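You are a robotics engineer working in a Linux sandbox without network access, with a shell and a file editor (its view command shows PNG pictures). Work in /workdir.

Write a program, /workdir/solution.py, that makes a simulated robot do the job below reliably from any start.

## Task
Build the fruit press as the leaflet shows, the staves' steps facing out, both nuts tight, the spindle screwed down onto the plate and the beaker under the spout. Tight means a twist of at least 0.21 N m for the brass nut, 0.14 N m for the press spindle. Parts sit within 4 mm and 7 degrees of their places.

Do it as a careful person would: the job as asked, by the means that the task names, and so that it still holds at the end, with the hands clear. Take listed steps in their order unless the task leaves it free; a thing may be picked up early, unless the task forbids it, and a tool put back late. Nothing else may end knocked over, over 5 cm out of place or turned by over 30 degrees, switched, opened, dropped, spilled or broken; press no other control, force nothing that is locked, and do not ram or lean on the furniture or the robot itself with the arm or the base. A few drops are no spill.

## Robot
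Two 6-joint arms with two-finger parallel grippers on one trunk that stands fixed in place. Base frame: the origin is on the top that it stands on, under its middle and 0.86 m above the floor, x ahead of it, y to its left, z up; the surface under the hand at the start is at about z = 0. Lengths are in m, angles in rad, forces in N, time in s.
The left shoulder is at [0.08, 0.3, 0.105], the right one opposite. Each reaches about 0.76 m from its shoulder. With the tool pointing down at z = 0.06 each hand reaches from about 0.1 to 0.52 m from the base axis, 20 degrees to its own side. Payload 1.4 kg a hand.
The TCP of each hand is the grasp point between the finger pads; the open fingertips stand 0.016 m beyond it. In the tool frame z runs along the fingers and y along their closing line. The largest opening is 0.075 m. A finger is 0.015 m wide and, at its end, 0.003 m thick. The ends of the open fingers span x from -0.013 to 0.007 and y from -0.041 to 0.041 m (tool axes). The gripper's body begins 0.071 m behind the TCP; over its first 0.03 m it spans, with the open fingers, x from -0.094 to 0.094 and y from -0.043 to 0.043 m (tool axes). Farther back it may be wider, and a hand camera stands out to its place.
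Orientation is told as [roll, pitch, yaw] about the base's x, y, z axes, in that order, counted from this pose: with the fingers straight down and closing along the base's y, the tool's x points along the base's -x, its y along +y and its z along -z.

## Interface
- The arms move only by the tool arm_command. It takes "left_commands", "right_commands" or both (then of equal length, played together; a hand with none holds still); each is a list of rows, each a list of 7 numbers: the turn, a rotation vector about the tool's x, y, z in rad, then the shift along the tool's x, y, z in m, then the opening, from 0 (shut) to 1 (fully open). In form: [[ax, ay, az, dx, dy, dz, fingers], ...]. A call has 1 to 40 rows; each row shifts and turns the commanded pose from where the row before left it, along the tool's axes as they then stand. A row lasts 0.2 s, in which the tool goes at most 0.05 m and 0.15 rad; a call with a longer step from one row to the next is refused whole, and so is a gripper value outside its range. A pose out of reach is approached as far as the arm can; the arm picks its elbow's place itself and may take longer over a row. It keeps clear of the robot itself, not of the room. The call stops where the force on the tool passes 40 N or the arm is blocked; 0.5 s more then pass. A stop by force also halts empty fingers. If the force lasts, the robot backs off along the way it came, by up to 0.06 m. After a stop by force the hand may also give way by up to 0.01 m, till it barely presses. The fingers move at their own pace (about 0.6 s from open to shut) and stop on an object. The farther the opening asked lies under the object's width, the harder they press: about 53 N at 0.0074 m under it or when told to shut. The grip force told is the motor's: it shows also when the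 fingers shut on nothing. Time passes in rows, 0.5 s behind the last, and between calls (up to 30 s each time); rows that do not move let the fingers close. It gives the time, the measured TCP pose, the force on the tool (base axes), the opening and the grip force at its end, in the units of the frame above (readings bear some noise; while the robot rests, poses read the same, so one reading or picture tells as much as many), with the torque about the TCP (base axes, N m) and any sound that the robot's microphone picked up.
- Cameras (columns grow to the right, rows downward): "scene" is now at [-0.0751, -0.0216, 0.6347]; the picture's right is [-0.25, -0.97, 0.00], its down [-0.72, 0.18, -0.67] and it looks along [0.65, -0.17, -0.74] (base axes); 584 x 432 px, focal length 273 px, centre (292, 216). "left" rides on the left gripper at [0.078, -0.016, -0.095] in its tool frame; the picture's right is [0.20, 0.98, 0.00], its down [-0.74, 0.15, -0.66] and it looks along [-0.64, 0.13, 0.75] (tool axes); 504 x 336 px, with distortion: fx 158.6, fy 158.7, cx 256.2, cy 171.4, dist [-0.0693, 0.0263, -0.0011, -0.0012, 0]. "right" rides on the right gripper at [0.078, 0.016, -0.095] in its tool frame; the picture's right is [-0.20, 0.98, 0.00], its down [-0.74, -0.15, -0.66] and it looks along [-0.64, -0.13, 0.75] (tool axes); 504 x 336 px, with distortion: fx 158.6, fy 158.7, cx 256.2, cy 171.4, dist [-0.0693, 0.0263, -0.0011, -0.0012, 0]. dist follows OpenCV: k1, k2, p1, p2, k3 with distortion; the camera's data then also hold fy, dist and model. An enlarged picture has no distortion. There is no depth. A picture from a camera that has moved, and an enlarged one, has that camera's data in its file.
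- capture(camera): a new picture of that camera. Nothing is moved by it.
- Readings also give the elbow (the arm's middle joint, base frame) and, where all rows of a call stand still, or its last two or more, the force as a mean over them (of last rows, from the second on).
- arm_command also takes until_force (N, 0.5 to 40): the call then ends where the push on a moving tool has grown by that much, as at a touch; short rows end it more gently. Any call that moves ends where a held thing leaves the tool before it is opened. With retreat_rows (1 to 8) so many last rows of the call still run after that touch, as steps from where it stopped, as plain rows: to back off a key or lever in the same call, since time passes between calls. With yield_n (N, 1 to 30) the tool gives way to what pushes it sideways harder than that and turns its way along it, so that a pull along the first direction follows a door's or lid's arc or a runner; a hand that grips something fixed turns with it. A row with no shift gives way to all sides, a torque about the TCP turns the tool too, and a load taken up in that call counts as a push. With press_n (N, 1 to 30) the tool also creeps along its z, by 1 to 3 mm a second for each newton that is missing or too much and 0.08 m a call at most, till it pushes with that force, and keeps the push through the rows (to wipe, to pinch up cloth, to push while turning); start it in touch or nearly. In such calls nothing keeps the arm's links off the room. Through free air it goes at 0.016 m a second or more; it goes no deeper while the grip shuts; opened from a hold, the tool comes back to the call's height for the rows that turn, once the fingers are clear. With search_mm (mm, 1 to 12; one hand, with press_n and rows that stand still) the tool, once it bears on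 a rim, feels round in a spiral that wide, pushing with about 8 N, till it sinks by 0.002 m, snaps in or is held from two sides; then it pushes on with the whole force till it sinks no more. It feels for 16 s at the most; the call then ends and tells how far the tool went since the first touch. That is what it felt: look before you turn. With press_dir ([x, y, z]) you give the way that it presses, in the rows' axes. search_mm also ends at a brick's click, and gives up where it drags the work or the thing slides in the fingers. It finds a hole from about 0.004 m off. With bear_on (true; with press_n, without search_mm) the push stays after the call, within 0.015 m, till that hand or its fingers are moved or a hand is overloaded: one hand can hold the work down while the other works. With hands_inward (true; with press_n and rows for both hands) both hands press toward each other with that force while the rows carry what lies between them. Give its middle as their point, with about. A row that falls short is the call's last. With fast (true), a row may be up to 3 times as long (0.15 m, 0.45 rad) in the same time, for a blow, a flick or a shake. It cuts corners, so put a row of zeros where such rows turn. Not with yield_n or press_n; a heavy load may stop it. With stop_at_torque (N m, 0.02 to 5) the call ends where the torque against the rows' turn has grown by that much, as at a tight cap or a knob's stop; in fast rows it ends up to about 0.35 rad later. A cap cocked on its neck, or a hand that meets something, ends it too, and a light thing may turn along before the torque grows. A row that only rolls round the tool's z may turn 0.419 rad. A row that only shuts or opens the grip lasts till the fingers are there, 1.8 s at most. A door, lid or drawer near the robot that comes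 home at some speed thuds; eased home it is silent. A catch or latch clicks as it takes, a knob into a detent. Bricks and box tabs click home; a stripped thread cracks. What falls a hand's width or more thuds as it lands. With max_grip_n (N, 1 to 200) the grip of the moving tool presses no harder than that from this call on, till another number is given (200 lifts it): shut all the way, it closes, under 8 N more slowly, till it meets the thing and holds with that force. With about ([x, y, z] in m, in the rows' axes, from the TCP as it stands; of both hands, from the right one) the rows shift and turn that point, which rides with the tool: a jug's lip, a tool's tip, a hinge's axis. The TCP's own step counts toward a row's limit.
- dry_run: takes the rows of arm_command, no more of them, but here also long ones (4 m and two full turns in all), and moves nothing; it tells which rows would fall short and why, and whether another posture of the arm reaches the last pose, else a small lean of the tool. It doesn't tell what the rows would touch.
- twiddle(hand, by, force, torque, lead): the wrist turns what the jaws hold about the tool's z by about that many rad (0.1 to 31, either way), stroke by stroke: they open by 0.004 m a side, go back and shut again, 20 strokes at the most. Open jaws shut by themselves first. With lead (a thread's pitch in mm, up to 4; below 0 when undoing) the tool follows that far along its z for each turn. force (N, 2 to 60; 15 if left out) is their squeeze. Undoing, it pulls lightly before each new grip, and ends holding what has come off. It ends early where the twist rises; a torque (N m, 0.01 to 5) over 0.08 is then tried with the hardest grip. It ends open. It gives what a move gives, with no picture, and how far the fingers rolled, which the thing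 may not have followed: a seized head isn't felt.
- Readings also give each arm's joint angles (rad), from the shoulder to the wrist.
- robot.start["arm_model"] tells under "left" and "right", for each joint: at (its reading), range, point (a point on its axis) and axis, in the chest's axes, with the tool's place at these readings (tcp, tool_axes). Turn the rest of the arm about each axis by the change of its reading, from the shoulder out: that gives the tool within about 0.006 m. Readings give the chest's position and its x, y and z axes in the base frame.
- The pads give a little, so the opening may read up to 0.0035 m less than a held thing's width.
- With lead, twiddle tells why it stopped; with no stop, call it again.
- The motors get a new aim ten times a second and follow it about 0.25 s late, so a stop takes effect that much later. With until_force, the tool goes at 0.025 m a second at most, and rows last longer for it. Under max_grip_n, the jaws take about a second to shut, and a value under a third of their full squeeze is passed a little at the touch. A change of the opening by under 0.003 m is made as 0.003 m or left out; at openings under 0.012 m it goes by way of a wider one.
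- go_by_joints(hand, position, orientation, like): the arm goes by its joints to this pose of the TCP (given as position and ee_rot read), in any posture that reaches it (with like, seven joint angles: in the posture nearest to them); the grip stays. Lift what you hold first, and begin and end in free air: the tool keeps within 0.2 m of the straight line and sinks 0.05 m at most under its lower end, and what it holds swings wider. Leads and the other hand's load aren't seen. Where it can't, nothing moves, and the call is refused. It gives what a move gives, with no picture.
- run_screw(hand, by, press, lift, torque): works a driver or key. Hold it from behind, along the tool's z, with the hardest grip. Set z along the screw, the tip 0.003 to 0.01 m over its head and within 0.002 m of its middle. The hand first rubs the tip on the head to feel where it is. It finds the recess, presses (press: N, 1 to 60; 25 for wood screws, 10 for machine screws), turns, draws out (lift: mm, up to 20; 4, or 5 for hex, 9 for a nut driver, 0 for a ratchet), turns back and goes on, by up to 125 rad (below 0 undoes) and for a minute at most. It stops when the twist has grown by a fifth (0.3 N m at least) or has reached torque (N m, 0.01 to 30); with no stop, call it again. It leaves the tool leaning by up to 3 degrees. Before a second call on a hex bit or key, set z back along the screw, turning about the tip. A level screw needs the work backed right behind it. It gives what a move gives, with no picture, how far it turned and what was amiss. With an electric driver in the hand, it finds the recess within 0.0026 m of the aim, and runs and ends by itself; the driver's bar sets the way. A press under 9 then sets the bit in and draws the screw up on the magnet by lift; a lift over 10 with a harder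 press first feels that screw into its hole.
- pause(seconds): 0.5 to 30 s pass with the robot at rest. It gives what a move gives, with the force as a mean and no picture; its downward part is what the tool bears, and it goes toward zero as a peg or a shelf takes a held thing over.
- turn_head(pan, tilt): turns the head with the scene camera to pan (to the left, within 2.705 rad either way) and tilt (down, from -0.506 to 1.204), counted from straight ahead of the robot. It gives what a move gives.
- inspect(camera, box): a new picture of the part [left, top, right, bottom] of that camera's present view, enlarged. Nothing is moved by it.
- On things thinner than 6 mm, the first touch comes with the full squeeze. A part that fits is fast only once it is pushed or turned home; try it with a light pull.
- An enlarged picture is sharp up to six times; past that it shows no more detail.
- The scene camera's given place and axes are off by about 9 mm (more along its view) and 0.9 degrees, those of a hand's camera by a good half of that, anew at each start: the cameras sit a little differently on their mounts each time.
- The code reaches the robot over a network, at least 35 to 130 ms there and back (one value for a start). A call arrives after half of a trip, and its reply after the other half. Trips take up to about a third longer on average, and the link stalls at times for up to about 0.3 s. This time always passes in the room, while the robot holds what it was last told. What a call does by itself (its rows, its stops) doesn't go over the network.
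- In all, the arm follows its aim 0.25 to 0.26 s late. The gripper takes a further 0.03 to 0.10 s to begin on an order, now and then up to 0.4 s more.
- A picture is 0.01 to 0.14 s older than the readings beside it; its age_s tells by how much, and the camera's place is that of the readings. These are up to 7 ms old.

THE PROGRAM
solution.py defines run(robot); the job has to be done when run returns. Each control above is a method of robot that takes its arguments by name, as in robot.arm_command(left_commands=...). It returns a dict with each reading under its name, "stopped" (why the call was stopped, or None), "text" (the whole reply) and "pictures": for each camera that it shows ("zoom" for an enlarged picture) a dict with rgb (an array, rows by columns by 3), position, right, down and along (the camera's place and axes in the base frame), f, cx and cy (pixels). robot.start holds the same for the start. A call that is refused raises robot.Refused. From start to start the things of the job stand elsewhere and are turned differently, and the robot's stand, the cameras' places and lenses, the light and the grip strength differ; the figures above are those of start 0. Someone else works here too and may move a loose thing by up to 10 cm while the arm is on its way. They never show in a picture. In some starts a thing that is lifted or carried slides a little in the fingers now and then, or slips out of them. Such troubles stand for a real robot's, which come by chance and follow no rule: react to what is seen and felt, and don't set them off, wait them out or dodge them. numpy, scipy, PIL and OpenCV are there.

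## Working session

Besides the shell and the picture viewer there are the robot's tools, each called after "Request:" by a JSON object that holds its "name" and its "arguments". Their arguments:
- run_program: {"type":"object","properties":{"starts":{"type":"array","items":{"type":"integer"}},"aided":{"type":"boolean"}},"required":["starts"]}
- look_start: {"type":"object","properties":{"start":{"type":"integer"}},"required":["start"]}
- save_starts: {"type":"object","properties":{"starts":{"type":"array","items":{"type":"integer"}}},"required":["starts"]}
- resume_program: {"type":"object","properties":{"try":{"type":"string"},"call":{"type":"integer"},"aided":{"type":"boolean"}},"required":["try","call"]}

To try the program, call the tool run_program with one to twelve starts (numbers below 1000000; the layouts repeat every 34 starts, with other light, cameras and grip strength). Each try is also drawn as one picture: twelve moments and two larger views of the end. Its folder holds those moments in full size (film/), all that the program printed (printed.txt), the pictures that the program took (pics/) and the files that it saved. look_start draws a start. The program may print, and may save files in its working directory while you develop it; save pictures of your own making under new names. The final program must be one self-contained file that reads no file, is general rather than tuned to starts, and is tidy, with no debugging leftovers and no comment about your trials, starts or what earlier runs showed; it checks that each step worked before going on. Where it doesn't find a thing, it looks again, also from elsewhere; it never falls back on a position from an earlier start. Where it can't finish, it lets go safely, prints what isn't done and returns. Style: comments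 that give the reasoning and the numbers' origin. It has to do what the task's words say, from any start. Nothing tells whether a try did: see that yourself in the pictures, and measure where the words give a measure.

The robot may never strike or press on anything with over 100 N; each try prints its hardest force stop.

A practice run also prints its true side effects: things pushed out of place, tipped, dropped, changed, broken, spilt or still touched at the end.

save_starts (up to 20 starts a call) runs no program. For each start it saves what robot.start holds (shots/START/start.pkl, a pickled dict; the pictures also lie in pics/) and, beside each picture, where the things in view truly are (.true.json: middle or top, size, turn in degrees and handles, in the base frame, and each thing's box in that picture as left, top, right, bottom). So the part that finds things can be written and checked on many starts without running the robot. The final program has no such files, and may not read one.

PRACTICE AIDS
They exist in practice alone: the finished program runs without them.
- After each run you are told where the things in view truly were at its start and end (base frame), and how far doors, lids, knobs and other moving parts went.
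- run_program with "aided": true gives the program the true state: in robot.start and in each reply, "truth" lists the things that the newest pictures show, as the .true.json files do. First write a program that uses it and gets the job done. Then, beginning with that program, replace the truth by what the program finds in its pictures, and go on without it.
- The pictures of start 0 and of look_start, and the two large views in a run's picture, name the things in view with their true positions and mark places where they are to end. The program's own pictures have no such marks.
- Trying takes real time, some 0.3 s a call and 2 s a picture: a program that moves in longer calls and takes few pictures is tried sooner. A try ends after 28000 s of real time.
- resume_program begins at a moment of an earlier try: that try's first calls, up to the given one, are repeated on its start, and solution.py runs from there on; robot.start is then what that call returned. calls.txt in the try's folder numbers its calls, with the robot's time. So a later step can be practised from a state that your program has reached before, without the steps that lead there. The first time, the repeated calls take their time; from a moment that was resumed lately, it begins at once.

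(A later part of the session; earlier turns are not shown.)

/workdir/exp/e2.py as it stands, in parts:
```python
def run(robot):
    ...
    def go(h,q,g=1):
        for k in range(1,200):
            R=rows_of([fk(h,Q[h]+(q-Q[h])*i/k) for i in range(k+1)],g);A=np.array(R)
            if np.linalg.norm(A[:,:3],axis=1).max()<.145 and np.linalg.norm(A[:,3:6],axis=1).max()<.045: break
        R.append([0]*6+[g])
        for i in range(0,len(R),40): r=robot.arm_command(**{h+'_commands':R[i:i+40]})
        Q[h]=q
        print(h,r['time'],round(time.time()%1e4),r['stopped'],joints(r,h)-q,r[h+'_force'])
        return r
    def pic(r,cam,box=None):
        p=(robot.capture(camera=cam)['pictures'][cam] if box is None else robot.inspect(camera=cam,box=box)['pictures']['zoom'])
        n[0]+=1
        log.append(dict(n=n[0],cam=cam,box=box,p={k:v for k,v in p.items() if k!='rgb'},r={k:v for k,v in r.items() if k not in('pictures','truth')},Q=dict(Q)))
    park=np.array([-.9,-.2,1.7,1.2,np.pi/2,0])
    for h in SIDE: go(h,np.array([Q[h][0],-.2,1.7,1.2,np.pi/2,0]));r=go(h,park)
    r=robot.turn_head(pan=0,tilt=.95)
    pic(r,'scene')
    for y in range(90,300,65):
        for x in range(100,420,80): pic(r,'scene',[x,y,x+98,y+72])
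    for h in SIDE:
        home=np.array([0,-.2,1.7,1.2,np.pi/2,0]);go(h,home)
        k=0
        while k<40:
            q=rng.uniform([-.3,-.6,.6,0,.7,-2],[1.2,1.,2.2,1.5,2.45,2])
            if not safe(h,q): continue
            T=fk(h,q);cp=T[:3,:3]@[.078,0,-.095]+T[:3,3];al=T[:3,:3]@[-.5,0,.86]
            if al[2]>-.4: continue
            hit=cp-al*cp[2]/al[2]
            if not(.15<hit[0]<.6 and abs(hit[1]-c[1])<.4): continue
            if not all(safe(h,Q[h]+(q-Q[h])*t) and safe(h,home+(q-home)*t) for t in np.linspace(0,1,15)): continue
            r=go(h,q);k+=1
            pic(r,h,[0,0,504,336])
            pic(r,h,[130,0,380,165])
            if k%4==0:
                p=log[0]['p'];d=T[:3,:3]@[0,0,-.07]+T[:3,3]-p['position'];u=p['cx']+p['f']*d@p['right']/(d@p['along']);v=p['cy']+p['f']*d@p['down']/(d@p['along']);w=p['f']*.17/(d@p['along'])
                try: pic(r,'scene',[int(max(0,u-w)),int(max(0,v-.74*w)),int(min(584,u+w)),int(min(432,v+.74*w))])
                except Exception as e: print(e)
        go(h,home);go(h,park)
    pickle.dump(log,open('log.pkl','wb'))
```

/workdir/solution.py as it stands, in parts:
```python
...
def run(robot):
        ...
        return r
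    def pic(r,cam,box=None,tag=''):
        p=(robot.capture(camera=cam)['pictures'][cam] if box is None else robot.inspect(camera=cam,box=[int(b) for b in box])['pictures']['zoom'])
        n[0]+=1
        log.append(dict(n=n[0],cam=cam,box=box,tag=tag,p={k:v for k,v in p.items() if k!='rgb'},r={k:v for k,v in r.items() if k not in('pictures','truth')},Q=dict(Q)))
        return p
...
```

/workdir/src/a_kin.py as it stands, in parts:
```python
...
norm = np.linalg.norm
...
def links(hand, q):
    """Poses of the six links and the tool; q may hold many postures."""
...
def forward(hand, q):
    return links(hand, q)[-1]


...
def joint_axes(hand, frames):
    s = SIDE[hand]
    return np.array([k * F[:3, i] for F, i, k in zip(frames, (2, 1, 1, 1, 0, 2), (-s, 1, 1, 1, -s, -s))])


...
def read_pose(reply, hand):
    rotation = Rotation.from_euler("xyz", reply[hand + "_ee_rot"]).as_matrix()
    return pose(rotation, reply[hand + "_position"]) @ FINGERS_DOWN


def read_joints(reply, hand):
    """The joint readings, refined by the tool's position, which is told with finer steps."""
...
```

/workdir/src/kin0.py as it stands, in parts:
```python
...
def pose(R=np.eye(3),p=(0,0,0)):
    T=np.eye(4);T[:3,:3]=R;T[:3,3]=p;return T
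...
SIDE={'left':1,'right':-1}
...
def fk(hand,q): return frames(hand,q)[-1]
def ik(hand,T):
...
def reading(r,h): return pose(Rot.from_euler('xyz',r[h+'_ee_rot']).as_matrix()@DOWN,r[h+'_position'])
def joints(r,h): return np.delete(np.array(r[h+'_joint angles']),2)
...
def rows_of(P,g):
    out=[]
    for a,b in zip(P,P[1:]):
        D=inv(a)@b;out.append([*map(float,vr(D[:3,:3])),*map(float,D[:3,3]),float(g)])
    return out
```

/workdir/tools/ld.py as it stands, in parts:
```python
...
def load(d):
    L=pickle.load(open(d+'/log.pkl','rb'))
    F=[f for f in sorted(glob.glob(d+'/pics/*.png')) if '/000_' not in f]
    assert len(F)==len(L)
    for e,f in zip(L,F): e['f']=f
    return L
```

```bash
cd /workdir; python3 - <<'E'
s=open('exp/e2.py').read()
s=s.replace("        print(h,r['time'],round(time.time()%1e4),r['stopped'],joints(r,h)-q,r[h+'_force'])\n","")
s=s.replace("while k<40","while k<12")
i=s.index("            if k%4==0");j=s.index("        go(h,home);go(h,park)")
s=s[:i]+"            pic(r,h,[130,125,380,291],'fingers')\n"+s[j:]
s=s.replace("r=go(h,q);k+=1","r=go(h,q,[1,.5,.2,0][k%4]);r=robot.pause(seconds=.5);k+=1")
s=s.replace("def pic(r,cam,box=None)","def pic(r,cam,box=None,tag='')").replace("box=box,p=","box=box,tag=tag,p=")
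s=s.replace("""    for y in range(90,300,65):
        for x in range(100,420,80): pic(r,'scene',[x,y,x+98,y+72])
""","""    for y in range(110,300,80):
        for x in range(50,420,112): pic(r,'scene',[x,y,x+146,y+108])
""")
s+='''
    steps=[]
    def both(d):
        r=robot.arm_command(**{h+'_commands':rows_of([fk(h,Q[h]),fk(h,Q[h]+d)],1) for h in SIDE})
        for h in SIDE: Q[h]=Q[h]+d
        steps.append((dict(Q),{k:v for k,v in r.items() if k not in('pictures','truth')}))
    for q in([-.9,.3,1.2,1.1,1.3,.4],[-.9,-.3,1.8,1.3,1.9,-.8]):
        for h in SIDE: go(h,np.array(q))
        for d in [0,0]+[.004]*8+[-.004]*10+[.002]*16+[-.03,.03,-.03,.06,-.06,0]: both(d*np.array([1,1,-1,1,1,1]))
    pickle.dump(steps,open('steps.pkl','wb'))
'''
open('exp/e4.py','w').write(s)
E
cat src/kin0.py exp/e4.py > solution.py
```

```text
(no output)
```

Request:
{"name": "run_program", "arguments": {"starts": [0,1,3,5,6,7,11,12], "aided": true}}

```text
start 0: the simulator could not run this start; take another

start 1: the simulator could not run this start; take another

start 3: the program ran to its end; ended at 198 s after 232 calls; force stops 0; side effects: none; picture: runs/006_start3/film.png
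truly, at the start (base frame, m): press stand middle [0.339, -0.06, 0.11], turned -95.0 degrees; oak stave middle [0.416, 0.311, 0.052], turned -95.0 degrees; oak stave middle [0.412, 0.259, 0.052], turned -95.0 degrees; oak stave middle [0.407, 0.207, 0.052], turned -95.0 degrees; oak stave middle [0.403, 0.156, 0.052], turned -95.0 degrees; oak stave middle [0.399, 0.104, 0.052], turned -95.0 degrees; oak stave middle [0.483, 0.306, 0.052], turned -95.0 degrees; oak stave middle [0.478, 0.254, 0.052], turned -95.0 degrees; oak stave middle [0.474, 0.202, 0.052], turned -95.0 degrees; oak stave middle [0.47, 0.15, 0.052], turned -95.0 degrees; oak stave middle [0.465, 0.098, 0.052], turned -95.0 degrees; steel hoop middle [0.298, 0.257, 0.027], turned -95.0 degrees; mash sieve middle [0.339, -0.252, 0.053], turned -95.0 degrees; press plate middle [0.168, -0.241, 0.027], turned 154.0 degrees; press beam middle [0.429, -0.34, 0.034], turned -95.0 degrees; juice beaker middle [0.177, 0.114, 0.022], turned -19.0 degrees
truly, at the end (base frame, m): press stand middle [0.339, -0.06, 0.11], turned -95.0 degrees; oak stave middle [0.416, 0.311, 0.052], turned -95.0 degrees; oak stave middle [0.412, 0.259, 0.052], turned -95.0 degrees; oak stave middle [0.407, 0.207, 0.052], turned -95.0 degrees; oak stave middle [0.403, 0.156, 0.052], turned -95.0 degrees; oak stave middle [0.399, 0.104, 0.052], turned -95.0 degrees; oak stave middle [0.483, 0.306, 0.052], turned -95.0 degrees; oak stave middle [0.478, 0.254, 0.052], turned -95.0 degrees; oak stave middle [0.474, 0.202, 0.052], turned -95.0 degrees; oak stave middle [0.47, 0.15, 0.052], turned -95.0 degrees; oak stave middle [0.465, 0.098, 0.052], turned -95.0 degrees; steel hoop middle [0.298, 0.257, 0.027], turned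 -95.0 degrees; mash sieve middle [0.339, -0.252, 0.053], turned -95.0 degrees; press plate middle [0.168, -0.241, 0.027], turned 154.0 degrees; press beam middle [0.429, -0.34, 0.034], turned -95.0 degrees; juice beaker middle [0.177, 0.114, 0.022], turned -19.0 degrees

start 5: the program ran to its end; ended at 192 s after 232 calls; force stops 0; side effects: none; picture: runs/006_start5/film.png
truly, at the start (base frame, m): press stand middle [0.373, -0.115, 0.11], turned -82.0 degrees; oak stave middle [0.367, 0.264, 0.052], turned -82.0 degrees; oak stave middle [0.374, 0.212, 0.052], turned -82.0 degrees; oak stave middle [0.381, 0.161, 0.052], turned -82.0 degrees; oak stave middle [0.389, 0.109, 0.052], turned -82.0 degrees; oak stave middle [0.396, 0.058, 0.052], turned -82.0 degrees; oak stave middle [0.434, 0.273, 0.052], turned -82.0 degrees; oak stave middle [0.441, 0.221, 0.052], turned -82.0 degrees; oak stave middle [0.448, 0.17, 0.052], turned -82.0 degrees; oak stave middle [0.455, 0.118, 0.052], turned -82.0 degrees; oak stave middle [0.462, 0.067, 0.052], turned -82.0 degrees; steel hoop middle [0.264, 0.185, 0.027], turned -82.0 degrees; mash sieve middle [0.375, -0.302, 0.053], turned -4.0 degrees; press plate middle [0.244, -0.309, 0.027], turned 12.0 degrees; press beam middle [0.522, -0.369, 0.034], turned -82.0 degrees; juice beaker middle [0.172, 0.031, 0.022], turned -82.0 degrees
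truly, at the end (base frame, m): press stand middle [0.373, -0.115, 0.11], turned -82.0 degrees; oak stave middle [0.367, 0.264, 0.052], turned -82.0 degrees; oak stave middle [0.374, 0.212, 0.052], turned -82.0 degrees; oak stave middle [0.381, 0.161, 0.052], turned -82.0 degrees; oak stave middle [0.389, 0.109, 0.052], turned -82.0 degrees; oak stave middle [0.396, 0.058, 0.052], turned -82.0 degrees; oak stave middle [0.434, 0.273, 0.052], turned -82.0 degrees; oak stave middle [0.441, 0.221, 0.052], turned -82.0 degrees; oak stave middle [0.448, 0.17, 0.052], turned -82.0 degrees; oak stave middle [0.455, 0.118, 0.052], turned -82.0 degrees; oak stave middle [0.462, 0.067, 0.052], turned -82.0 degrees; steel hoop middle [0.264, 0.185, 0.027], turned -82.0 degrees; mash sieve middle [0.375, -0.302, 0.053], turned -4.0 degrees; press plate middle [0.244, -0.309, 0.027], turned 12.0 degrees; press beam middle [0.522, -0.369, 0.034], turned -82.0 degrees; juice beaker middle [0.172, 0.031, 0.022], turned -82.0 degrees

start 6: the simulator could not run this start; take another

start 7: the simulator could not run this start; take another

start 11: the simulator could not run this start; take another

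start 12: the simulator could not run this start; take another
```

```bash
ls /workdir/runs; free -m
```

```text
001_start0
003_start4
004_start10
004_start14
004_start4
005_start10
006_start0
006_start1
006_start11
006_start12
006_start3
006_start5
006_start6
006_start7
               total        used        free      shared  buff/cache   available
Mem:            3984         307        3738          13         125        3677
Swap:              0           0           0
```

Request:
{"name": "run_program", "arguments": {"starts": [0,1,6,11], "aided": true}}

```text
start 0: the simulator could not run this start; take another

start 1: the simulator could not run this start; take another

start 6: the simulator could not run this start; take another

start 11: the simulator could not run this start; take another
```

```bash
ls /workdir/runs
```

```text
001_start0
003_start4
004_start10
004_start14
004_start4
005_start10
006_start0
006_start1
006_start11
006_start12
006_start3
006_start5
006_start6
006_start7
007_start0
007_start1
007_start11
007_start6
```

```bash
cd /workdir; for d in runs/006_start{0,1,6,7,11,12} runs/007_*; do echo "$d: $(ls $d | tr '\n' ' ') pics $(ls $d/pics 2>/dev/null| wc -l) $(tail -n 1 $d/calls.txt 2>/dev/null | cut -c1-100) $(tail -n 2 $d/printed.txt 2>/dev/null)"; done
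export OMP_NUM_THREADS=1; timeout 60 python3 - <<'E'
import json
exec(open('/workdir/src/kin0.py').read())
KP=np.array([[0,0,.016],[0,.04,.016],[0,-.04,.016]]+[[x,y,z] for x in(-.1,.1) for y in(-.05,.05) for z in(-.071,-.12)]).T
for k in(0,1,3,5,6,7,11,12):
    c=np.array([t for t in json.load(open(f'/workdir/shots/{k}/pics/000_scene.true.json'))['things'] if t['name']=='press stand'][0]['centre'])+[.04,0,0]
    o=[]
    for h in SIDE:
        T=fk(h,np.array([0,-.2,1.7,1.2,np.pi/2,0]));P=T[:3,:3]@KP+T[:3,3:];d=np.hypot(P[0]-c[0],P[1]-c[1]);o.append(not ((d<.16)&(P[2]<.26)).any())
    print(k,'home counted as safe:',o)
E
```

```text
runs/006_start0: pics printed.txt solution.py  pics 104  
runs/006_start1: pics printed.txt solution.py  pics 32  
runs/006_start6: pics printed.txt solution.py  pics 32  
runs/006_start7: pics printed.txt solution.py  pics 104  
runs/006_start11: pics printed.txt solution.py  pics 32  
runs/006_start12: pics printed.txt solution.py  pics 32  
runs/007_start0: pics printed.txt solution.py  pics 104  
runs/007_start1: pics printed.txt solution.py  pics 32  
runs/007_start11: pics printed.txt solution.py  pics 32  
runs/007_start6: pics printed.txt solution.py  pics 32  
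0 home counted as safe: [True, False]
1 home counted as safe: [False, True]
3 home counted as safe: [True, True]
5 home counted as safe: [True, True]
6 home counted as safe: [False, True]
7 home counted as safe: [True, False]
11 home counted as safe: [False, True]
12 home counted as safe: [False, True]
```

```bash
cd /workdir; export OMP_NUM_THREADS=1
echo "def run(robot): pass" > solution.py
cat > tools/an6.py <<'E'
import pickle
exec(open('/workdir/src/a_kin.py').read())
np.set_printoptions(precision=2,suppress=True,linewidth=220)
for st in(3,5):
  S=pickle.load(open(f'/workdir/runs/006_start{st}/steps.pkl','rb'))
  for h in SIDE:
    Q=np.array([a[h] for a,r in S]);q=np.array([read_joints(r,h) for a,r in S]);tau=[]
    for (a,r),x in zip(S,q):
        F=links(h,x);A=joint_axes(h,F);tau.append(np.cross(A,F[6][:3,3]-np.array([f[:3,3] for f in F[:6]]))@r[h+'_force']+A@r[h+'_wrist_torque'])
    tau=np.array(tau)
    if st==3 and h=='left':
        for i in range(42): print('%4.0f'%((Q[i,0]-Q[0,0])*1e3),((q[i]-Q[0])*1e3*[1,1,-1,1,1,1]).round(1),tau[i],S[i][1]['time'])
    for sl in(slice(2,42),slice(44,84)):
        e=(Q-q)[sl];t=tau[sl]
        print(st,h,'kp',np.array([np.polyfit(e[:,j],t[:,j],1)[0] for j in range(6)]),'band',abs(e[[6,7,31,32,33]].mean(0)-e[[16,17]].mean(0))*500,'big',abs(e[[35]].mean(0)-e[[34,36]].mean(0))*500,abs(e[37]-e[38])*500,'mid',(e[[6,7,31,32,33]].mean(0)+e[[16,17]].mean(0))*500)
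E
timeout 60 python3 tools/an6.py
```

```text
   0 [ -1.1  -1.7   9.5  17.4   9.1 -13. ] [ 0.5   0.21  0.93  0.86 -0.09 -0.07] 128.2
   0 [ -1.1  -1.7   9.5  17.4   9.1 -13. ] [ 0.19  0.64  0.89  0.53  0.03 -0.03] 129.0
   4 [-0.8 -2.4  9.  15.6  9.  -9. ] [ 0.19  0.05  0.51  0.53 -0.03 -0.02] 129.7
   8 [ 3.4  2.  10.1 13.9 10.9  0. ] [-0.01  0.42  0.8   0.56  0.07 -0.07] 130.5
  12 [ 4.2  4.2  9.8 14.1  9.3 -0.1] [ 0.45  0.11  0.55  0.53 -0.14 -0.  ] 131.2
  16 [ 9.8  8.5 14.3 16.  16.   8.1] [ 0.2   0.24  0.55  0.41  0.01 -0.05] 132.0
  20 [12.3 13.6 19.6 20.4 18.1 10. ] [-0.51  0.45  0.15 -0.13  0.25 -0.06] 132.8
  24 [18.1 14.1 18.7 20.2 19.3 17. ] [ 0.06  0.53  0.87  0.57  0.08 -0.1 ] 133.6
  28 [23.9 14.1 18.5 20.4 23.1 22. ] [-0.15 -0.12  0.03  0.12  0.03 -0.03] 134.4
  32 [28.9 21.1 23.2 29.7 32.1 27.9] [ 0.38  0.86  1.23  0.73 -0.02 -0.09] 135.1
  28 [26.4 22.8 27.  29.1 31.8 28. ] [-0.3  -0.31 -0.54 -0.4   0.09 -0.  ] 135.9
  24 [26.2 23.3 27.6 30.1 32.  28.1] [ 0.04 -0.29 -0.05  0.13 -0.05  0.01] 136.7
  20 [22.5 23.5 28.1 27.6 22.9 22. ] [ 0.34  0.4  -0.06 -0.31 -0.09  0.08] 137.4
  16 [20.5 23.5 28.4 27.3 22.9 22. ] [-0.05 -0.05 -0.43 -0.41  0.02  0.02] 138.2
  12 [18.2 21.7 16.7 18.8 23.4 21.9] [ 0.25 -0.35 -0.46 -0.25 -0.13  0.09] 138.9
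   8 [ 8.8 22.4 16.8 17.6 11.6 14. ] [-0.34  0.11  0.04 -0.03  0.15  0.  ] 139.7
   4 [ 6.1 22.1 17.3 17.3 10.8 10. ] [-0.01  0.42  0.29  0.03  0.06  0.02] 140.4
   0 [ 2.7 18.6 14.7 11.9  7.2  3. ] [-0.06 -0.05 -0.46 -0.45  0.02  0.06] 141.4
  -4 [ 1.  18.7 14.6 12.   6.1  3. ] [-0.03 -0.25 -0.66 -0.53 -0.04  0.1 ] 142.2
  -8 [-4.2  4.8  1.9  0.2  0.  -3.9] [-0.62 -0.49 -1.12 -0.86  0.15  0.05] 143.0
  -6 [-4.8  2.  -6.8 -5.2  0.3 -4.1] [-0.37 -0.83 -1.19 -0.71  0.    0.08] 143.8
  -4 [-4.   1.6 -8.  -5.7 -0.  -2. ] [ 0.14 -0.28 -0.55 -0.4  -0.1   0.06] 144.6
  -2 [-2.9  1.6 -8.  -5.7  0.3 -2.1] [ 0.01 -0.36 -0.67 -0.46 -0.08  0.04] 145.3
   0 [-3.   1.6 -8.2 -5.5  0.3 -2.1] [ 0.16  0.09 -0.01 -0.08 -0.05  0.  ] 146.1
   2 [-1.5  1.9 -7.6  0.7 -0.2 -1.9] [0.22 0.57 0.64 0.31 0.   0.01] 146.8
   4 [-0.4  1.8 -7.7  0.8 -0.3 -1.9] [ 0.37  0.35  0.66  0.47 -0.09  0.  ] 147.6
   6 [ 1.1  1.7 -7.5  0.7 -0.1 -2. ] [-0.09 -0.07 -0.18 -0.14  0.02 -0.01] 148.3
   8 [ 1.7  1.6 -8.   1.2  1.7  1.1] [ 0.15  0.23  0.51  0.38  0.01 -0.05] 149.1
  10 [ 1.7  1.6 -7.9  1.1  1.7  3.1] [-0.11  0.5   0.72  0.44  0.14 -0.12] 149.9
  12 [ 6.4  7.9  9.8 11.7  6.9  3. ] [-0.22  0.73  0.95  0.52  0.17 -0.08] 150.6
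  14 [ 7.9  7.2  8.8 11.   7.   3.1] [ 0.29  0.61  0.82  0.48 -0.02 -0.06] 151.4
  16 [10.6  7.2  8.9 12.9 10.8 10.1] [-0.06  0.45  0.76  0.51  0.1  -0.07] 152.1
  18 [12.3  6.5  8.1 12.2 11.8 12. ] [ 0.19  0.31  0.44  0.26 -0.04 -0.03] 152.9
  20 [12.3  6.8  7.9 12.2 11.9 12. ] [-0.09  0.23  0.38  0.25  0.04 -0.04] 153.7
  22 [13.5  7.1  8.1 11.9 11.8 14. ] [ 0.02  0.11  0.29  0.24  0.03 -0.06] 154.4
  24 [19.9  9.9  7.8 16.7 23.1 19. ] [-0.27  0.49  0.86  0.58  0.18 -0.14] 155.2
  -6 [-1.1  6.  -1.2  0.6  2.1 -0. ] [-0.41 -0.1  -0.7  -0.66  0.14  0.06] 155.9
  24 [19.2  5.2 -1.1 10.  22.9 21. ] [ 0.16  0.02  0.3   0.3  -0.04 -0.01] 156.7
  -6 [ 0.4  2.2 -4.1  0.   3.5  1.1] [-0.22 -0.69 -1.51 -1.13 -0.05  0.19] 157.5
  54 [48.9 27.7 26.9 36.4 52.6 45.1] [ 0.03  0.04  0.4   0.37 -0.01 -0.09] 158.2
  -6 [-0.2  7.3 -2.9  2.7  1.7  1.1] [-0.11  0.07 -0.67 -0.71  0.04  0.1 ] 159.0
  -6 [-0.3  5.8 -3.2  2.8  1.8  1.1] [-0.34 -0.04 -0.38 -0.35  0.1   0.  ] 159.7
3 left kp [ 15.84  14.07 -29.85  29.83   1.83  -7.93] band [ 4.95 15.57 13.17  9.56  6.94  5.86] big [ 5.22 14.42 14.21 10.19  4.94  4.77] [ 5.45 19.82 15.1  13.19  4.55  8.01] mid [ 0.57 -2.16  1.07 -2.54 -2.13  0.34]
3 left kp [-26.99  14.28 -38.64  15.3    4.87   0.81] band [ 7.2   8.27  9.87  8.36 10.07  8.22] big [10.07  8.7  13.02  7.85  9.35  9.96] [ 8.34  8.25 12.99  9.37  6.4   8.93] mid [-2.96  1.28 -1.99 -3.34 -4.41 -3.74]
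3 right kp [  1.63  19.62 -46.36  45.33   3.    -8.45] band [ 4.85 14.13 13.07 10.96  7.44  5.26] big [ 6.57 13.95 13.58  8.94  6.56  5.49] [ 6.18 22.25 17.77 13.37  6.21  8.58] mid [ 2.2  -3.09  0.15 -4.66  2.98  1.72]
3 right kp [-30.97  13.72 -45.1   25.08   2.11   2.99] band [ 6.41  8.92 12.18  8.05  8.98  7.78] big [5.81 4.94 7.18 5.18 6.34 2.99] [ 5.77  8.41 11.04  6.55  8.84  5.54] mid [ 3.11  1.13 -1.64 -2.57  3.65  1.33]
5 left kp [  2.49  22.41 -43.51  41.76   3.84  -9.8 ] band [ 3.07 13.99 12.22  9.82  5.78  4.45] big [ 5.16 14.93 15.12  9.57  5.9   5.79] [ 5.23 14.3   9.4   8.42  8.64  5.97] mid [ 0.63 -1.5   1.66 -3.5  -0.48  0.5 ]
5 left kp [-26.73  16.43 -48.94  21.66   0.87   1.86] band [ 6.5   7.71 11.95  9.68  8.68 10.87] big [ 3.35  7.09 10.69  5.03  5.05  3.47] [ 0.73  6.44 10.13  5.95  4.03  0.89] mid [-1.18  2.79 -2.14 -3.04  1.   -2.63]
5 right kp [ 11.47  24.91 -49.87  53.97   2.4   -8.68] band [ 6.75 13.7  10.43  8.78  8.99  5.19] big [ 7.67 13.57  5.97  5.48  6.25  6.83] [ 5.45 17.37  7.69  9.56  4.55  6.53] mid [ 0.37  0.21 -2.37 -1.85  0.07 -0.86]
5 right kp [-24.22  18.02 -42.33  16.95   1.01   1.91] band [ 8.11 10.06 12.41 10.84  8.78  8.44] big [ 5.81  7.8  10.67  8.04  5.58  2.95] [ 8.45  8.35 11.1   9.06  9.39  6.43] mid [-1.4   2.64 -1.69 -5.43  2.32 -5.18]
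```

```bash
cd /workdir; cat > tools/watchdog.py <<'E'


# ---- practice only: ends a try that stalls or overruns
import threading as _th, ctypes as _ct, time as _tm, traceback as _tb, os as _os
class Overdue(BaseException): pass
class _Robot:
    def __init__(s,r): s._r=r;s.calls=0;s.beat=_tm.time();s.last=None
    def __getattr__(s,n):
        a=getattr(s._r,n)
        if n in('start','Refused'): return a
        def f(**k):
            s.beat=_tm.time()+200
            try: r=a(**k)
            finally: s.beat=_tm.time()
            s.calls+=1;s.last=r
            return r
        return f
_run=run
def run(robot):
    R=_Robot(robot);t0=_tm.time();me=_th.get_ident();done=_th.Event()
    def dog():
        n=0
        while not done.wait(2):
            if _tm.time()-t0>LIMIT or _tm.time()-R.beat>STALL:
                n+=1
                if n%8==1: _ct.pythonapi.PyThreadState_SetAsyncExc(_ct.c_ulong(me),_ct.py_object(Overdue))
                if n>60: _os._exit(1)
    _th.Thread(target=dog,daemon=True).start()
    try: _run(R)
    except Overdue: print('WATCHDOG',round(_tm.time()-t0),_tb.format_exc()[-400:])
    finally: done.set()
E
cat > exp/e5.py <<'E'
LIMIT,STALL=600,10
def run(robot):
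    r=robot.start;Q={h:ik(h,reading(r,h)) for h in SIDE};log=[];rng=np.random.default_rng(0)
    def play(P,tag,goal=None):
        rows={h+'_commands':rows_of([fk(h,q) for q in [Q[h]]+P[h]],1) for h in SIDE}
        r=robot.arm_command(**rows)
        for h in SIDE: Q[h]=P[h][-1]
        log.append((tag,dict(Q),{k:v for k,v in r.items() if k not in('pictures','truth')},goal));pickle.dump(log,open('steps.pkl','wb'));return r
    lin=lambda a,b,n:[a+(b-a)*(i+1)/n for i in range(n)]
    play({h:lin(Q[h],np.array([Q[h][0],-.2,1.7,1.2,np.pi/2,0]),15) for h in SIDE},'go')
    q0=np.array([-.9,.15,1.25,1.2,1.3,.4]);play({h:lin(Q[h],q0,30) for h in SIDE},'go')
    off=lambda h,d:ik(h,pose(p=np.array(d)*1e-3)@fk(h,q0))
    for i in range(5): play({h:[off(h,[0,0,z]) for z in(10,20,20,16,12,8,4,0,0)] for h in SIDE},'A20fast')
    for i in range(5): play({h:[off(h,[0,0,z]) for z in(10,20,20,15,11,8,6,5,4,3,2,1,0,0)] for h in SIDE},'A20slow')
    band=np.array([5,13,13,10,7,6])*1e-3
    for i in range(5): play({h:[q0+band*a for a in(2,4,4,3,2,1,0,-1,-1)] for h in SIDE},'joint')
    for name,seq in(('dither1',[3,-3,2.7,-2.4,2.1,-1.9,1.7,-1.5,1.3,-1.1,.9,-.7,0]),('dither2',[1.5,-1.5]*5+[1,-.5,0]),('dither3',[1,-1]*6+[0])):
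        for i in range(5):
            q=q0+rng.normal(size=6)*.004;play({h:[q+band*a for a in seq] for h in SIDE},name)
    for i in range(5):
        q=q0+rng.normal(size=6)*.004;r=play({h:[q]*8 for h in SIDE},'still')
    for i in range(3):
        G={h:fk(h,q0)[:3,3]+rng.normal(size=3)*.003 for h in SIDE}
        for k in range(10):
            r=play({h:[ik(h,pose(p=.8*(G[h]-r[h+'_position']))@fk(h,Q[h]))] for h in SIDE},'int%d'%i,G)
    t=time.time()
    for i in range(10**9):
        if time.time()-t>25: break
    print('stall not caught')
E
cat src/kin0.py exp/e5.py tools/watchdog.py > solution.py; python3 -c "import ast;ast.parse(open('solution.py').read())"
```

```text
(no output)
```

Request:
{"name": "run_program", "arguments": {"starts": [3,5], "aided": true}}

```text
start 3: the program crashed; ended at 51 s after 18 calls; force stops 0; side effects: none; picture: runs/008_start3/film.png
truly, at the start (base frame, m): press stand middle [0.339, -0.06, 0.11], turned -95.0 degrees; oak stave middle [0.416, 0.311, 0.052], turned -95.0 degrees; oak stave middle [0.412, 0.259, 0.052], turned -95.0 degrees; oak stave middle [0.407, 0.207, 0.052], turned -95.0 degrees; oak stave middle [0.403, 0.156, 0.052], turned -95.0 degrees; oak stave middle [0.399, 0.104, 0.052], turned -95.0 degrees; oak stave middle [0.483, 0.306, 0.052], turned -95.0 degrees; oak stave middle [0.478, 0.254, 0.052], turned -95.0 degrees; oak stave middle [0.474, 0.202, 0.052], turned -95.0 degrees; oak stave middle [0.47, 0.15, 0.052], turned -95.0 degrees; oak stave middle [0.465, 0.098, 0.052], turned -95.0 degrees; steel hoop middle [0.298, 0.257, 0.027], turned -95.0 degrees; mash sieve middle [0.339, -0.252, 0.053], turned -95.0 degrees; press plate middle [0.168, -0.241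, 0.027], turned 154.0 degrees; press beam middle [0.429, -0.34, 0.034], turned -95.0 degrees; juice beaker middle [0.177, 0.114, 0.022], turned -19.0 degrees
truly, at the end (base frame, m): press stand middle [0.339, -0.06, 0.11], turned -95.0 degrees; oak stave middle [0.416, 0.311, 0.052], turned -95.0 degrees; oak stave middle [0.412, 0.259, 0.052], turned -95.0 degrees; oak stave middle [0.407, 0.207, 0.052], turned -95.0 degrees; oak stave middle [0.403, 0.156, 0.052], turned -95.0 degrees; oak stave middle [0.399, 0.104, 0.052], turned -95.0 degrees; oak stave middle [0.483, 0.306, 0.052], turned -95.0 degrees; oak stave middle [0.478, 0.254, 0.052], turned -95.0 degrees; oak stave middle [0.474, 0.202, 0.052], turned -95.0 degrees; oak stave middle [0.47, 0.15, 0.052], turned -95.0 degrees; oak stave middle [0.465, 0.098, 0.052], turned -95.0 degrees; steel hoop middle [0.298, 0.257, 0.027], turned -95.0 degrees; mash sieve middle [0.339, -0.252, 0.053], turned -95.0 degrees; press plate middle [0.168, -0.241, 0.027], turned 154.0 degrees; press beam middle [0.429, -0.34, 0.034], turned -95.0 degrees; juice beaker middle [0.177, 0.114, 0.022], turned -19.0 degrees
Traceback (most recent call last):
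  File "solution.py", line 108, in run
    try: _run(R)
         ~~~~^^^
  File "solution.py", line 69, in run
    q=q0+rng.normal(size=6)*.004;play({h:[q+band*a for a in seq] for h in SIDE},name)
                                 ~~~~^^^^^^^^^^^^^^^^^^^^^^^^^^^^^^^^^^^^^^^^^^^^^^^^
  File "solution.py", line 56, in play
    r=robot.arm_command(**rows)
  File "solution.py", line 92, in f
    try: r=a(**k)
           ~^^^^^
Refused: row 1 steps farther than a row can; nothing moved

start 5: the program crashed; ended at 51 s after 18 calls; force stops 0; side effects: none; picture: runs/008_start5/film.png
truly, at the start (base frame, m): press stand middle [0.373, -0.115, 0.11], turned -82.0 degrees; oak stave middle [0.367, 0.264, 0.052], turned -82.0 degrees; oak stave middle [0.374, 0.212, 0.052], turned -82.0 degrees; oak stave middle [0.381, 0.161, 0.052], turned -82.0 degrees; oak stave middle [0.389, 0.109, 0.052], turned -82.0 degrees; oak stave middle [0.396, 0.058, 0.052], turned -82.0 degrees; oak stave middle [0.434, 0.273, 0.052], turned -82.0 degrees; oak stave middle [0.441, 0.221, 0.052], turned -82.0 degrees; oak stave middle [0.448, 0.17, 0.052], turned -82.0 degrees; oak stave middle [0.455, 0.118, 0.052], turned -82.0 degrees; oak stave middle [0.462, 0.067, 0.052], turned -82.0 degrees; steel hoop middle [0.264, 0.185, 0.027], turned -82.0 degrees; mash sieve middle [0.375, -0.302, 0.053], turned -4.0 degrees; press plate middle [0.244, -0.309, 0.027], turned 12.0 degrees; press beam middle [0.522, -0.369, 0.034], turned -82.0 degrees; juice beaker middle [0.172, 0.031, 0.022], turned -82.0 degrees
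truly, at the end (base frame, m): press stand middle [0.373, -0.115, 0.11], turned -82.0 degrees; oak stave middle [0.367, 0.264, 0.052], turned -82.0 degrees; oak stave middle [0.374, 0.212, 0.052], turned -82.0 degrees; oak stave middle [0.381, 0.161, 0.052], turned -82.0 degrees; oak stave middle [0.389, 0.109, 0.052], turned -82.0 degrees; oak stave middle [0.396, 0.058, 0.052], turned -82.0 degrees; oak stave middle [0.434, 0.273, 0.052], turned -82.0 degrees; oak stave middle [0.441, 0.221, 0.052], turned -82.0 degrees; oak stave middle [0.448, 0.17, 0.052], turned -82.0 degrees; oak stave middle [0.455, 0.118, 0.052], turned -82.0 degrees; oak stave middle [0.462, 0.067, 0.052], turned -82.0 degrees; steel hoop middle [0.264, 0.185, 0.027], turned -82.0 degrees; mash sieve middle [0.375, -0.302, 0.053], turned -4.0 degrees; press plate middle [0.244, -0.309, 0.027], turned 12.0 degrees; press beam middle [0.522, -0.369, 0.034], turned -82.0 degrees; juice beaker middle [0.172, 0.031, 0.022], turned -82.0 degrees
Traceback (most recent call last):
  File "solution.py", line 108, in run
    try: _run(R)
         ~~~~^^^
  File "solution.py", line 69, in run
    q=q0+rng.normal(size=6)*.004;play({h:[q+band*a for a in seq] for h in SIDE},name)
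                                 ~~~~^^^^^^^^^^^^^^^^^^^^^^^^^^^^^^^^^^^^^^^^^^^^^^^^
  File "solution.py", line 56, in play
    r=robot.arm_command(**rows)
  File "solution.py", line 92, in f
    try: r=a(**k)
           ~^^^^^
Refused: row 1 steps farther than a row can; nothing moved
```

```bash
cd /workdir; export OMP_NUM_THREADS=1; cat > tools/an7.py <<'E'
import pickle,itertools
exec(open('/workdir/src/a_kin.py').read())
np.set_printoptions(precision=1,suppress=True,linewidth=220)
for st in(3,5):
  S=pickle.load(open(f'/workdir/runs/008_start{st}/steps.pkl','rb'))
  for h in SIDE:
    print(st,h)
    for tag,g in itertools.groupby(S,lambda a:a[0]):
        g=list(g)
        if tag=='go': continue
        if tag[:3]=='int': print(' ',tag,np.array([norm(r[h+'_position']-G[h]) for _,Q,r,G in g])*1e3,np.array([norm((r[h+'_position']-G[h])[:2]) for _,Q,r,G in g])*1e3);continue
        e=np.array([r[h+'_position']-forward(h,Q[h])[:3,3] for _,Q,r,G in g])*1e3;j=np.array([read_joints(r,h)-Q[h] for _,Q,r,G in g])*1e3
        print(' ',tag,'mean',e.mean(0),'sd',e.std(0),'joint',j.mean(0),j.std(0))
E
timeout 60 python3 tools/an7.py
```

```text
3 left
  A20fast mean [ 0.9  1.3 -1.8] sd [0.2 0.6 1.1] joint [  3.2  17.5 -19.5  14.7   6.8  -6.9] [0.8 3.2 7.7 4.8 0.3 0.1]
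  A20slow mean [ 1.3  2.  -0.1] sd [0.3 0.3 0.7] joint [  2.6  22.2 -31.8  20.7   6.   -5.9] [0.9 1.  3.8 3.  0.4 0. ]
  joint mean [ 0.9 -0.4 -5.3] sd [0.7 0.7 1.9] joint [  5.5  19.6 -11.6  18.7   8.7   5.9] [1.9 4.1 6.6 5.8 2.7 1. ]
3 right
  A20fast mean [ 1.  -1.2 -1.8] sd [0.4 0.3 0.7] joint [  2.4  15.9 -16.5  11.9   3.9  -7.2] [0.4 1.8 3.6 1.1 0.3 3.1]
  A20slow mean [ 1.2 -1.2 -0.3] sd [0.3 0.4 0.4] joint [  2.4  18.8 -25.9  18.1   3.7  -3.9] [0.8 1.8 3.1 1.7 0.2 0.1]
  joint mean [ 0.6  1.1 -5.9] sd [0.7 0.5 0.3] joint [ 6.6 19.  -9.5 20.2  9.7  5.2] [1.9 4.4 4.9 3.4 3.  1.6]
5 left
  A20fast mean [ 1.   1.2 -1.7] sd [0.3 0.2 0.7] joint [  2.   15.3 -15.8  11.2   3.8  -2.7] [0.4 2.8 6.  4.1 0.2 1. ]
  A20slow mean [ 1.2  1.1 -0.2] sd [0.3 0.4 0.7] joint [  2.3  17.7 -24.6  17.3   3.8  -1.9] [0.6 2.2 5.4 2.4 0.1 0. ]
  joint mean [ 0.6 -1.1 -6.2] sd [0.6 0.4 0.8] joint [ 6.3 18.9 -8.2 19.6  9.7  6.6] [2.1 1.6 3.6 2.4 2.1 2.3]
5 right
  A20fast mean [ 0.3 -1.6 -2.8] sd [0.5 0.7 0.5] joint [-0.5 13.8 -9.6  8.2  3.5 -1.9] [1.2 3.9 5.9 2.9 0.7 0.1]
  A20slow mean [ 0.8 -1.8 -1.2] sd [0.2 0.4 0.4] joint [ -0.6  16.8 -18.8  12.9   2.    0.2] [0.6 1.6 2.5 1.5 0.2 0.4]
  joint mean [ 0.4  0.9 -4.9] sd [0.6 0.4 1.4] joint [  4.6  18.3 -11.5  20.4   6.4   3.4] [2.5 1.9 3.1 1.9 2.2 2.6]
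```

```bash
cd /workdir; export OMP_NUM_THREADS=1; python3 - <<'E'
s=open('exp/e5.py').read()
s=s.replace("[3,-3,2.7,-2.4,2.1,-1.9,1.7,-1.5,1.3,-1.1,.9,-.7,0]","[1.8,-1.8,1.7,-1.6,1.5,-1.4,1.3,-1.1,.9,-.7,0]")
s=s.replace("    for i in range(5): play({h:[q0+band*a for a in(2,4,4,3,2,1,0,-1,-1)] for h in SIDE},'joint')\n","")
s=s.replace("(10,20,20,16,12,8,4,0,0)] for h in SIDE},'A20fast')","(14,14,7,0)] for h in SIDE},'A14')").replace("    for i in range(5): play({h:[off(h,[0,0,z]) for z in(10,20,20,15,11,8,6,5,4,3,2,1,0,0)] for h in SIDE},'A20slow')\n","")
s=s.replace("    for i in range(3):\n        G=","""    for z in list(range(30,-1,-3))*2: play({h:[off(h,[0,0,z])] for h in SIDE},'down')
    for i in range(2):
        G=""")
open('exp/e5.py','w').write(s)
s=open('tools/watchdog.py').read()
s=s.replace("    finally: done.set()","    except Exception: print('CRASH',_tb.format_exc()[-500:])\n    finally: done.set()")
open('tools/watchdog.py','w').write(s)
E
cat src/kin0.py exp/e5.py tools/watchdog.py > solution.py; sed -i 's/008_start/009_start/; s/for st in(3,5)/for st in(3,)/' tools/an7.py; cat >> tools/an7.py <<'E'
for t,Q,r,G in S:
    if t in('go','A14','down','dither1'): print(t,(r[h+'_position']-forward(h,Q[h])[:3,3])*1e3,gap(forward(h,Q[h]),read_pose(r,h))[:3]*1e3,(read_joints(r,h)-Q[h])*1e3,r[h+'_force'])
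E
```

```text
(no output)
```

Request:
{"name": "run_program", "arguments": {"starts": [3], "aided": true}}

```text
start 3: the program ran to its end; ended at 106 s after 69 calls; force stops 0; side effects: none; picture: runs/009_start3/film.png
truly, at the start (base frame, m): press stand middle [0.339, -0.06, 0.11], turned -95.0 degrees; oak stave middle [0.416, 0.311, 0.052], turned -95.0 degrees; oak stave middle [0.412, 0.259, 0.052], turned -95.0 degrees; oak stave middle [0.407, 0.207, 0.052], turned -95.0 degrees; oak stave middle [0.403, 0.156, 0.052], turned -95.0 degrees; oak stave middle [0.399, 0.104, 0.052], turned -95.0 degrees; oak stave middle [0.483, 0.306, 0.052], turned -95.0 degrees; oak stave middle [0.478, 0.254, 0.052], turned -95.0 degrees; oak stave middle [0.474, 0.202, 0.052], turned -95.0 degrees; oak stave middle [0.47, 0.15, 0.052], turned -95.0 degrees; oak stave middle [0.465, 0.098, 0.052], turned -95.0 degrees; steel hoop middle [0.298, 0.257, 0.027], turned -95.0 degrees; mash sieve middle [0.339, -0.252, 0.053], turned -95.0 degrees; press plate middle [0.168, -0.241, 0.027], turned 154.0 degrees; press beam middle [0.429, -0.34, 0.034], turned -95.0 degrees; juice beaker middle [0.177, 0.114, 0.022], turned -19.0 degrees
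truly, at the end (base frame, m): press stand middle [0.339, -0.06, 0.11], turned -95.0 degrees; oak stave middle [0.416, 0.311, 0.052], turned -95.0 degrees; oak stave middle [0.412, 0.259, 0.052], turned -95.0 degrees; oak stave middle [0.407, 0.207, 0.052], turned -95.0 degrees; oak stave middle [0.403, 0.156, 0.052], turned -95.0 degrees; oak stave middle [0.399, 0.104, 0.052], turned -95.0 degrees; oak stave middle [0.483, 0.306, 0.052], turned -95.0 degrees; oak stave middle [0.478, 0.254, 0.052], turned -95.0 degrees; oak stave middle [0.474, 0.202, 0.052], turned -95.0 degrees; oak stave middle [0.47, 0.15, 0.052], turned -95.0 degrees; oak stave middle [0.465, 0.098, 0.052], turned -95.0 degrees; steel hoop middle [0.298, 0.257, 0.027], turned -95.0 degrees; mash sieve middle [0.339, -0.252, 0.053], turned -95.0 degrees; press plate middle [0.168, -0.241, 0.027], turned 154.0 degrees; press beam middle [0.429, -0.34, 0.034], turned -95.0 degrees; juice beaker middle [0.177, 0.114, 0.022], turned -19.0 degrees
WATCHDOG 92 Traceback (most recent call last):
  File "solution.py", line 107, in run
    try: _run(R)
         ~~~~^^^
  File "solution.py", line 77, in run
    if time.time()-t>25: break
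       ^^^^^^^^^^^^^^^^
<run_path>.Overdue
```

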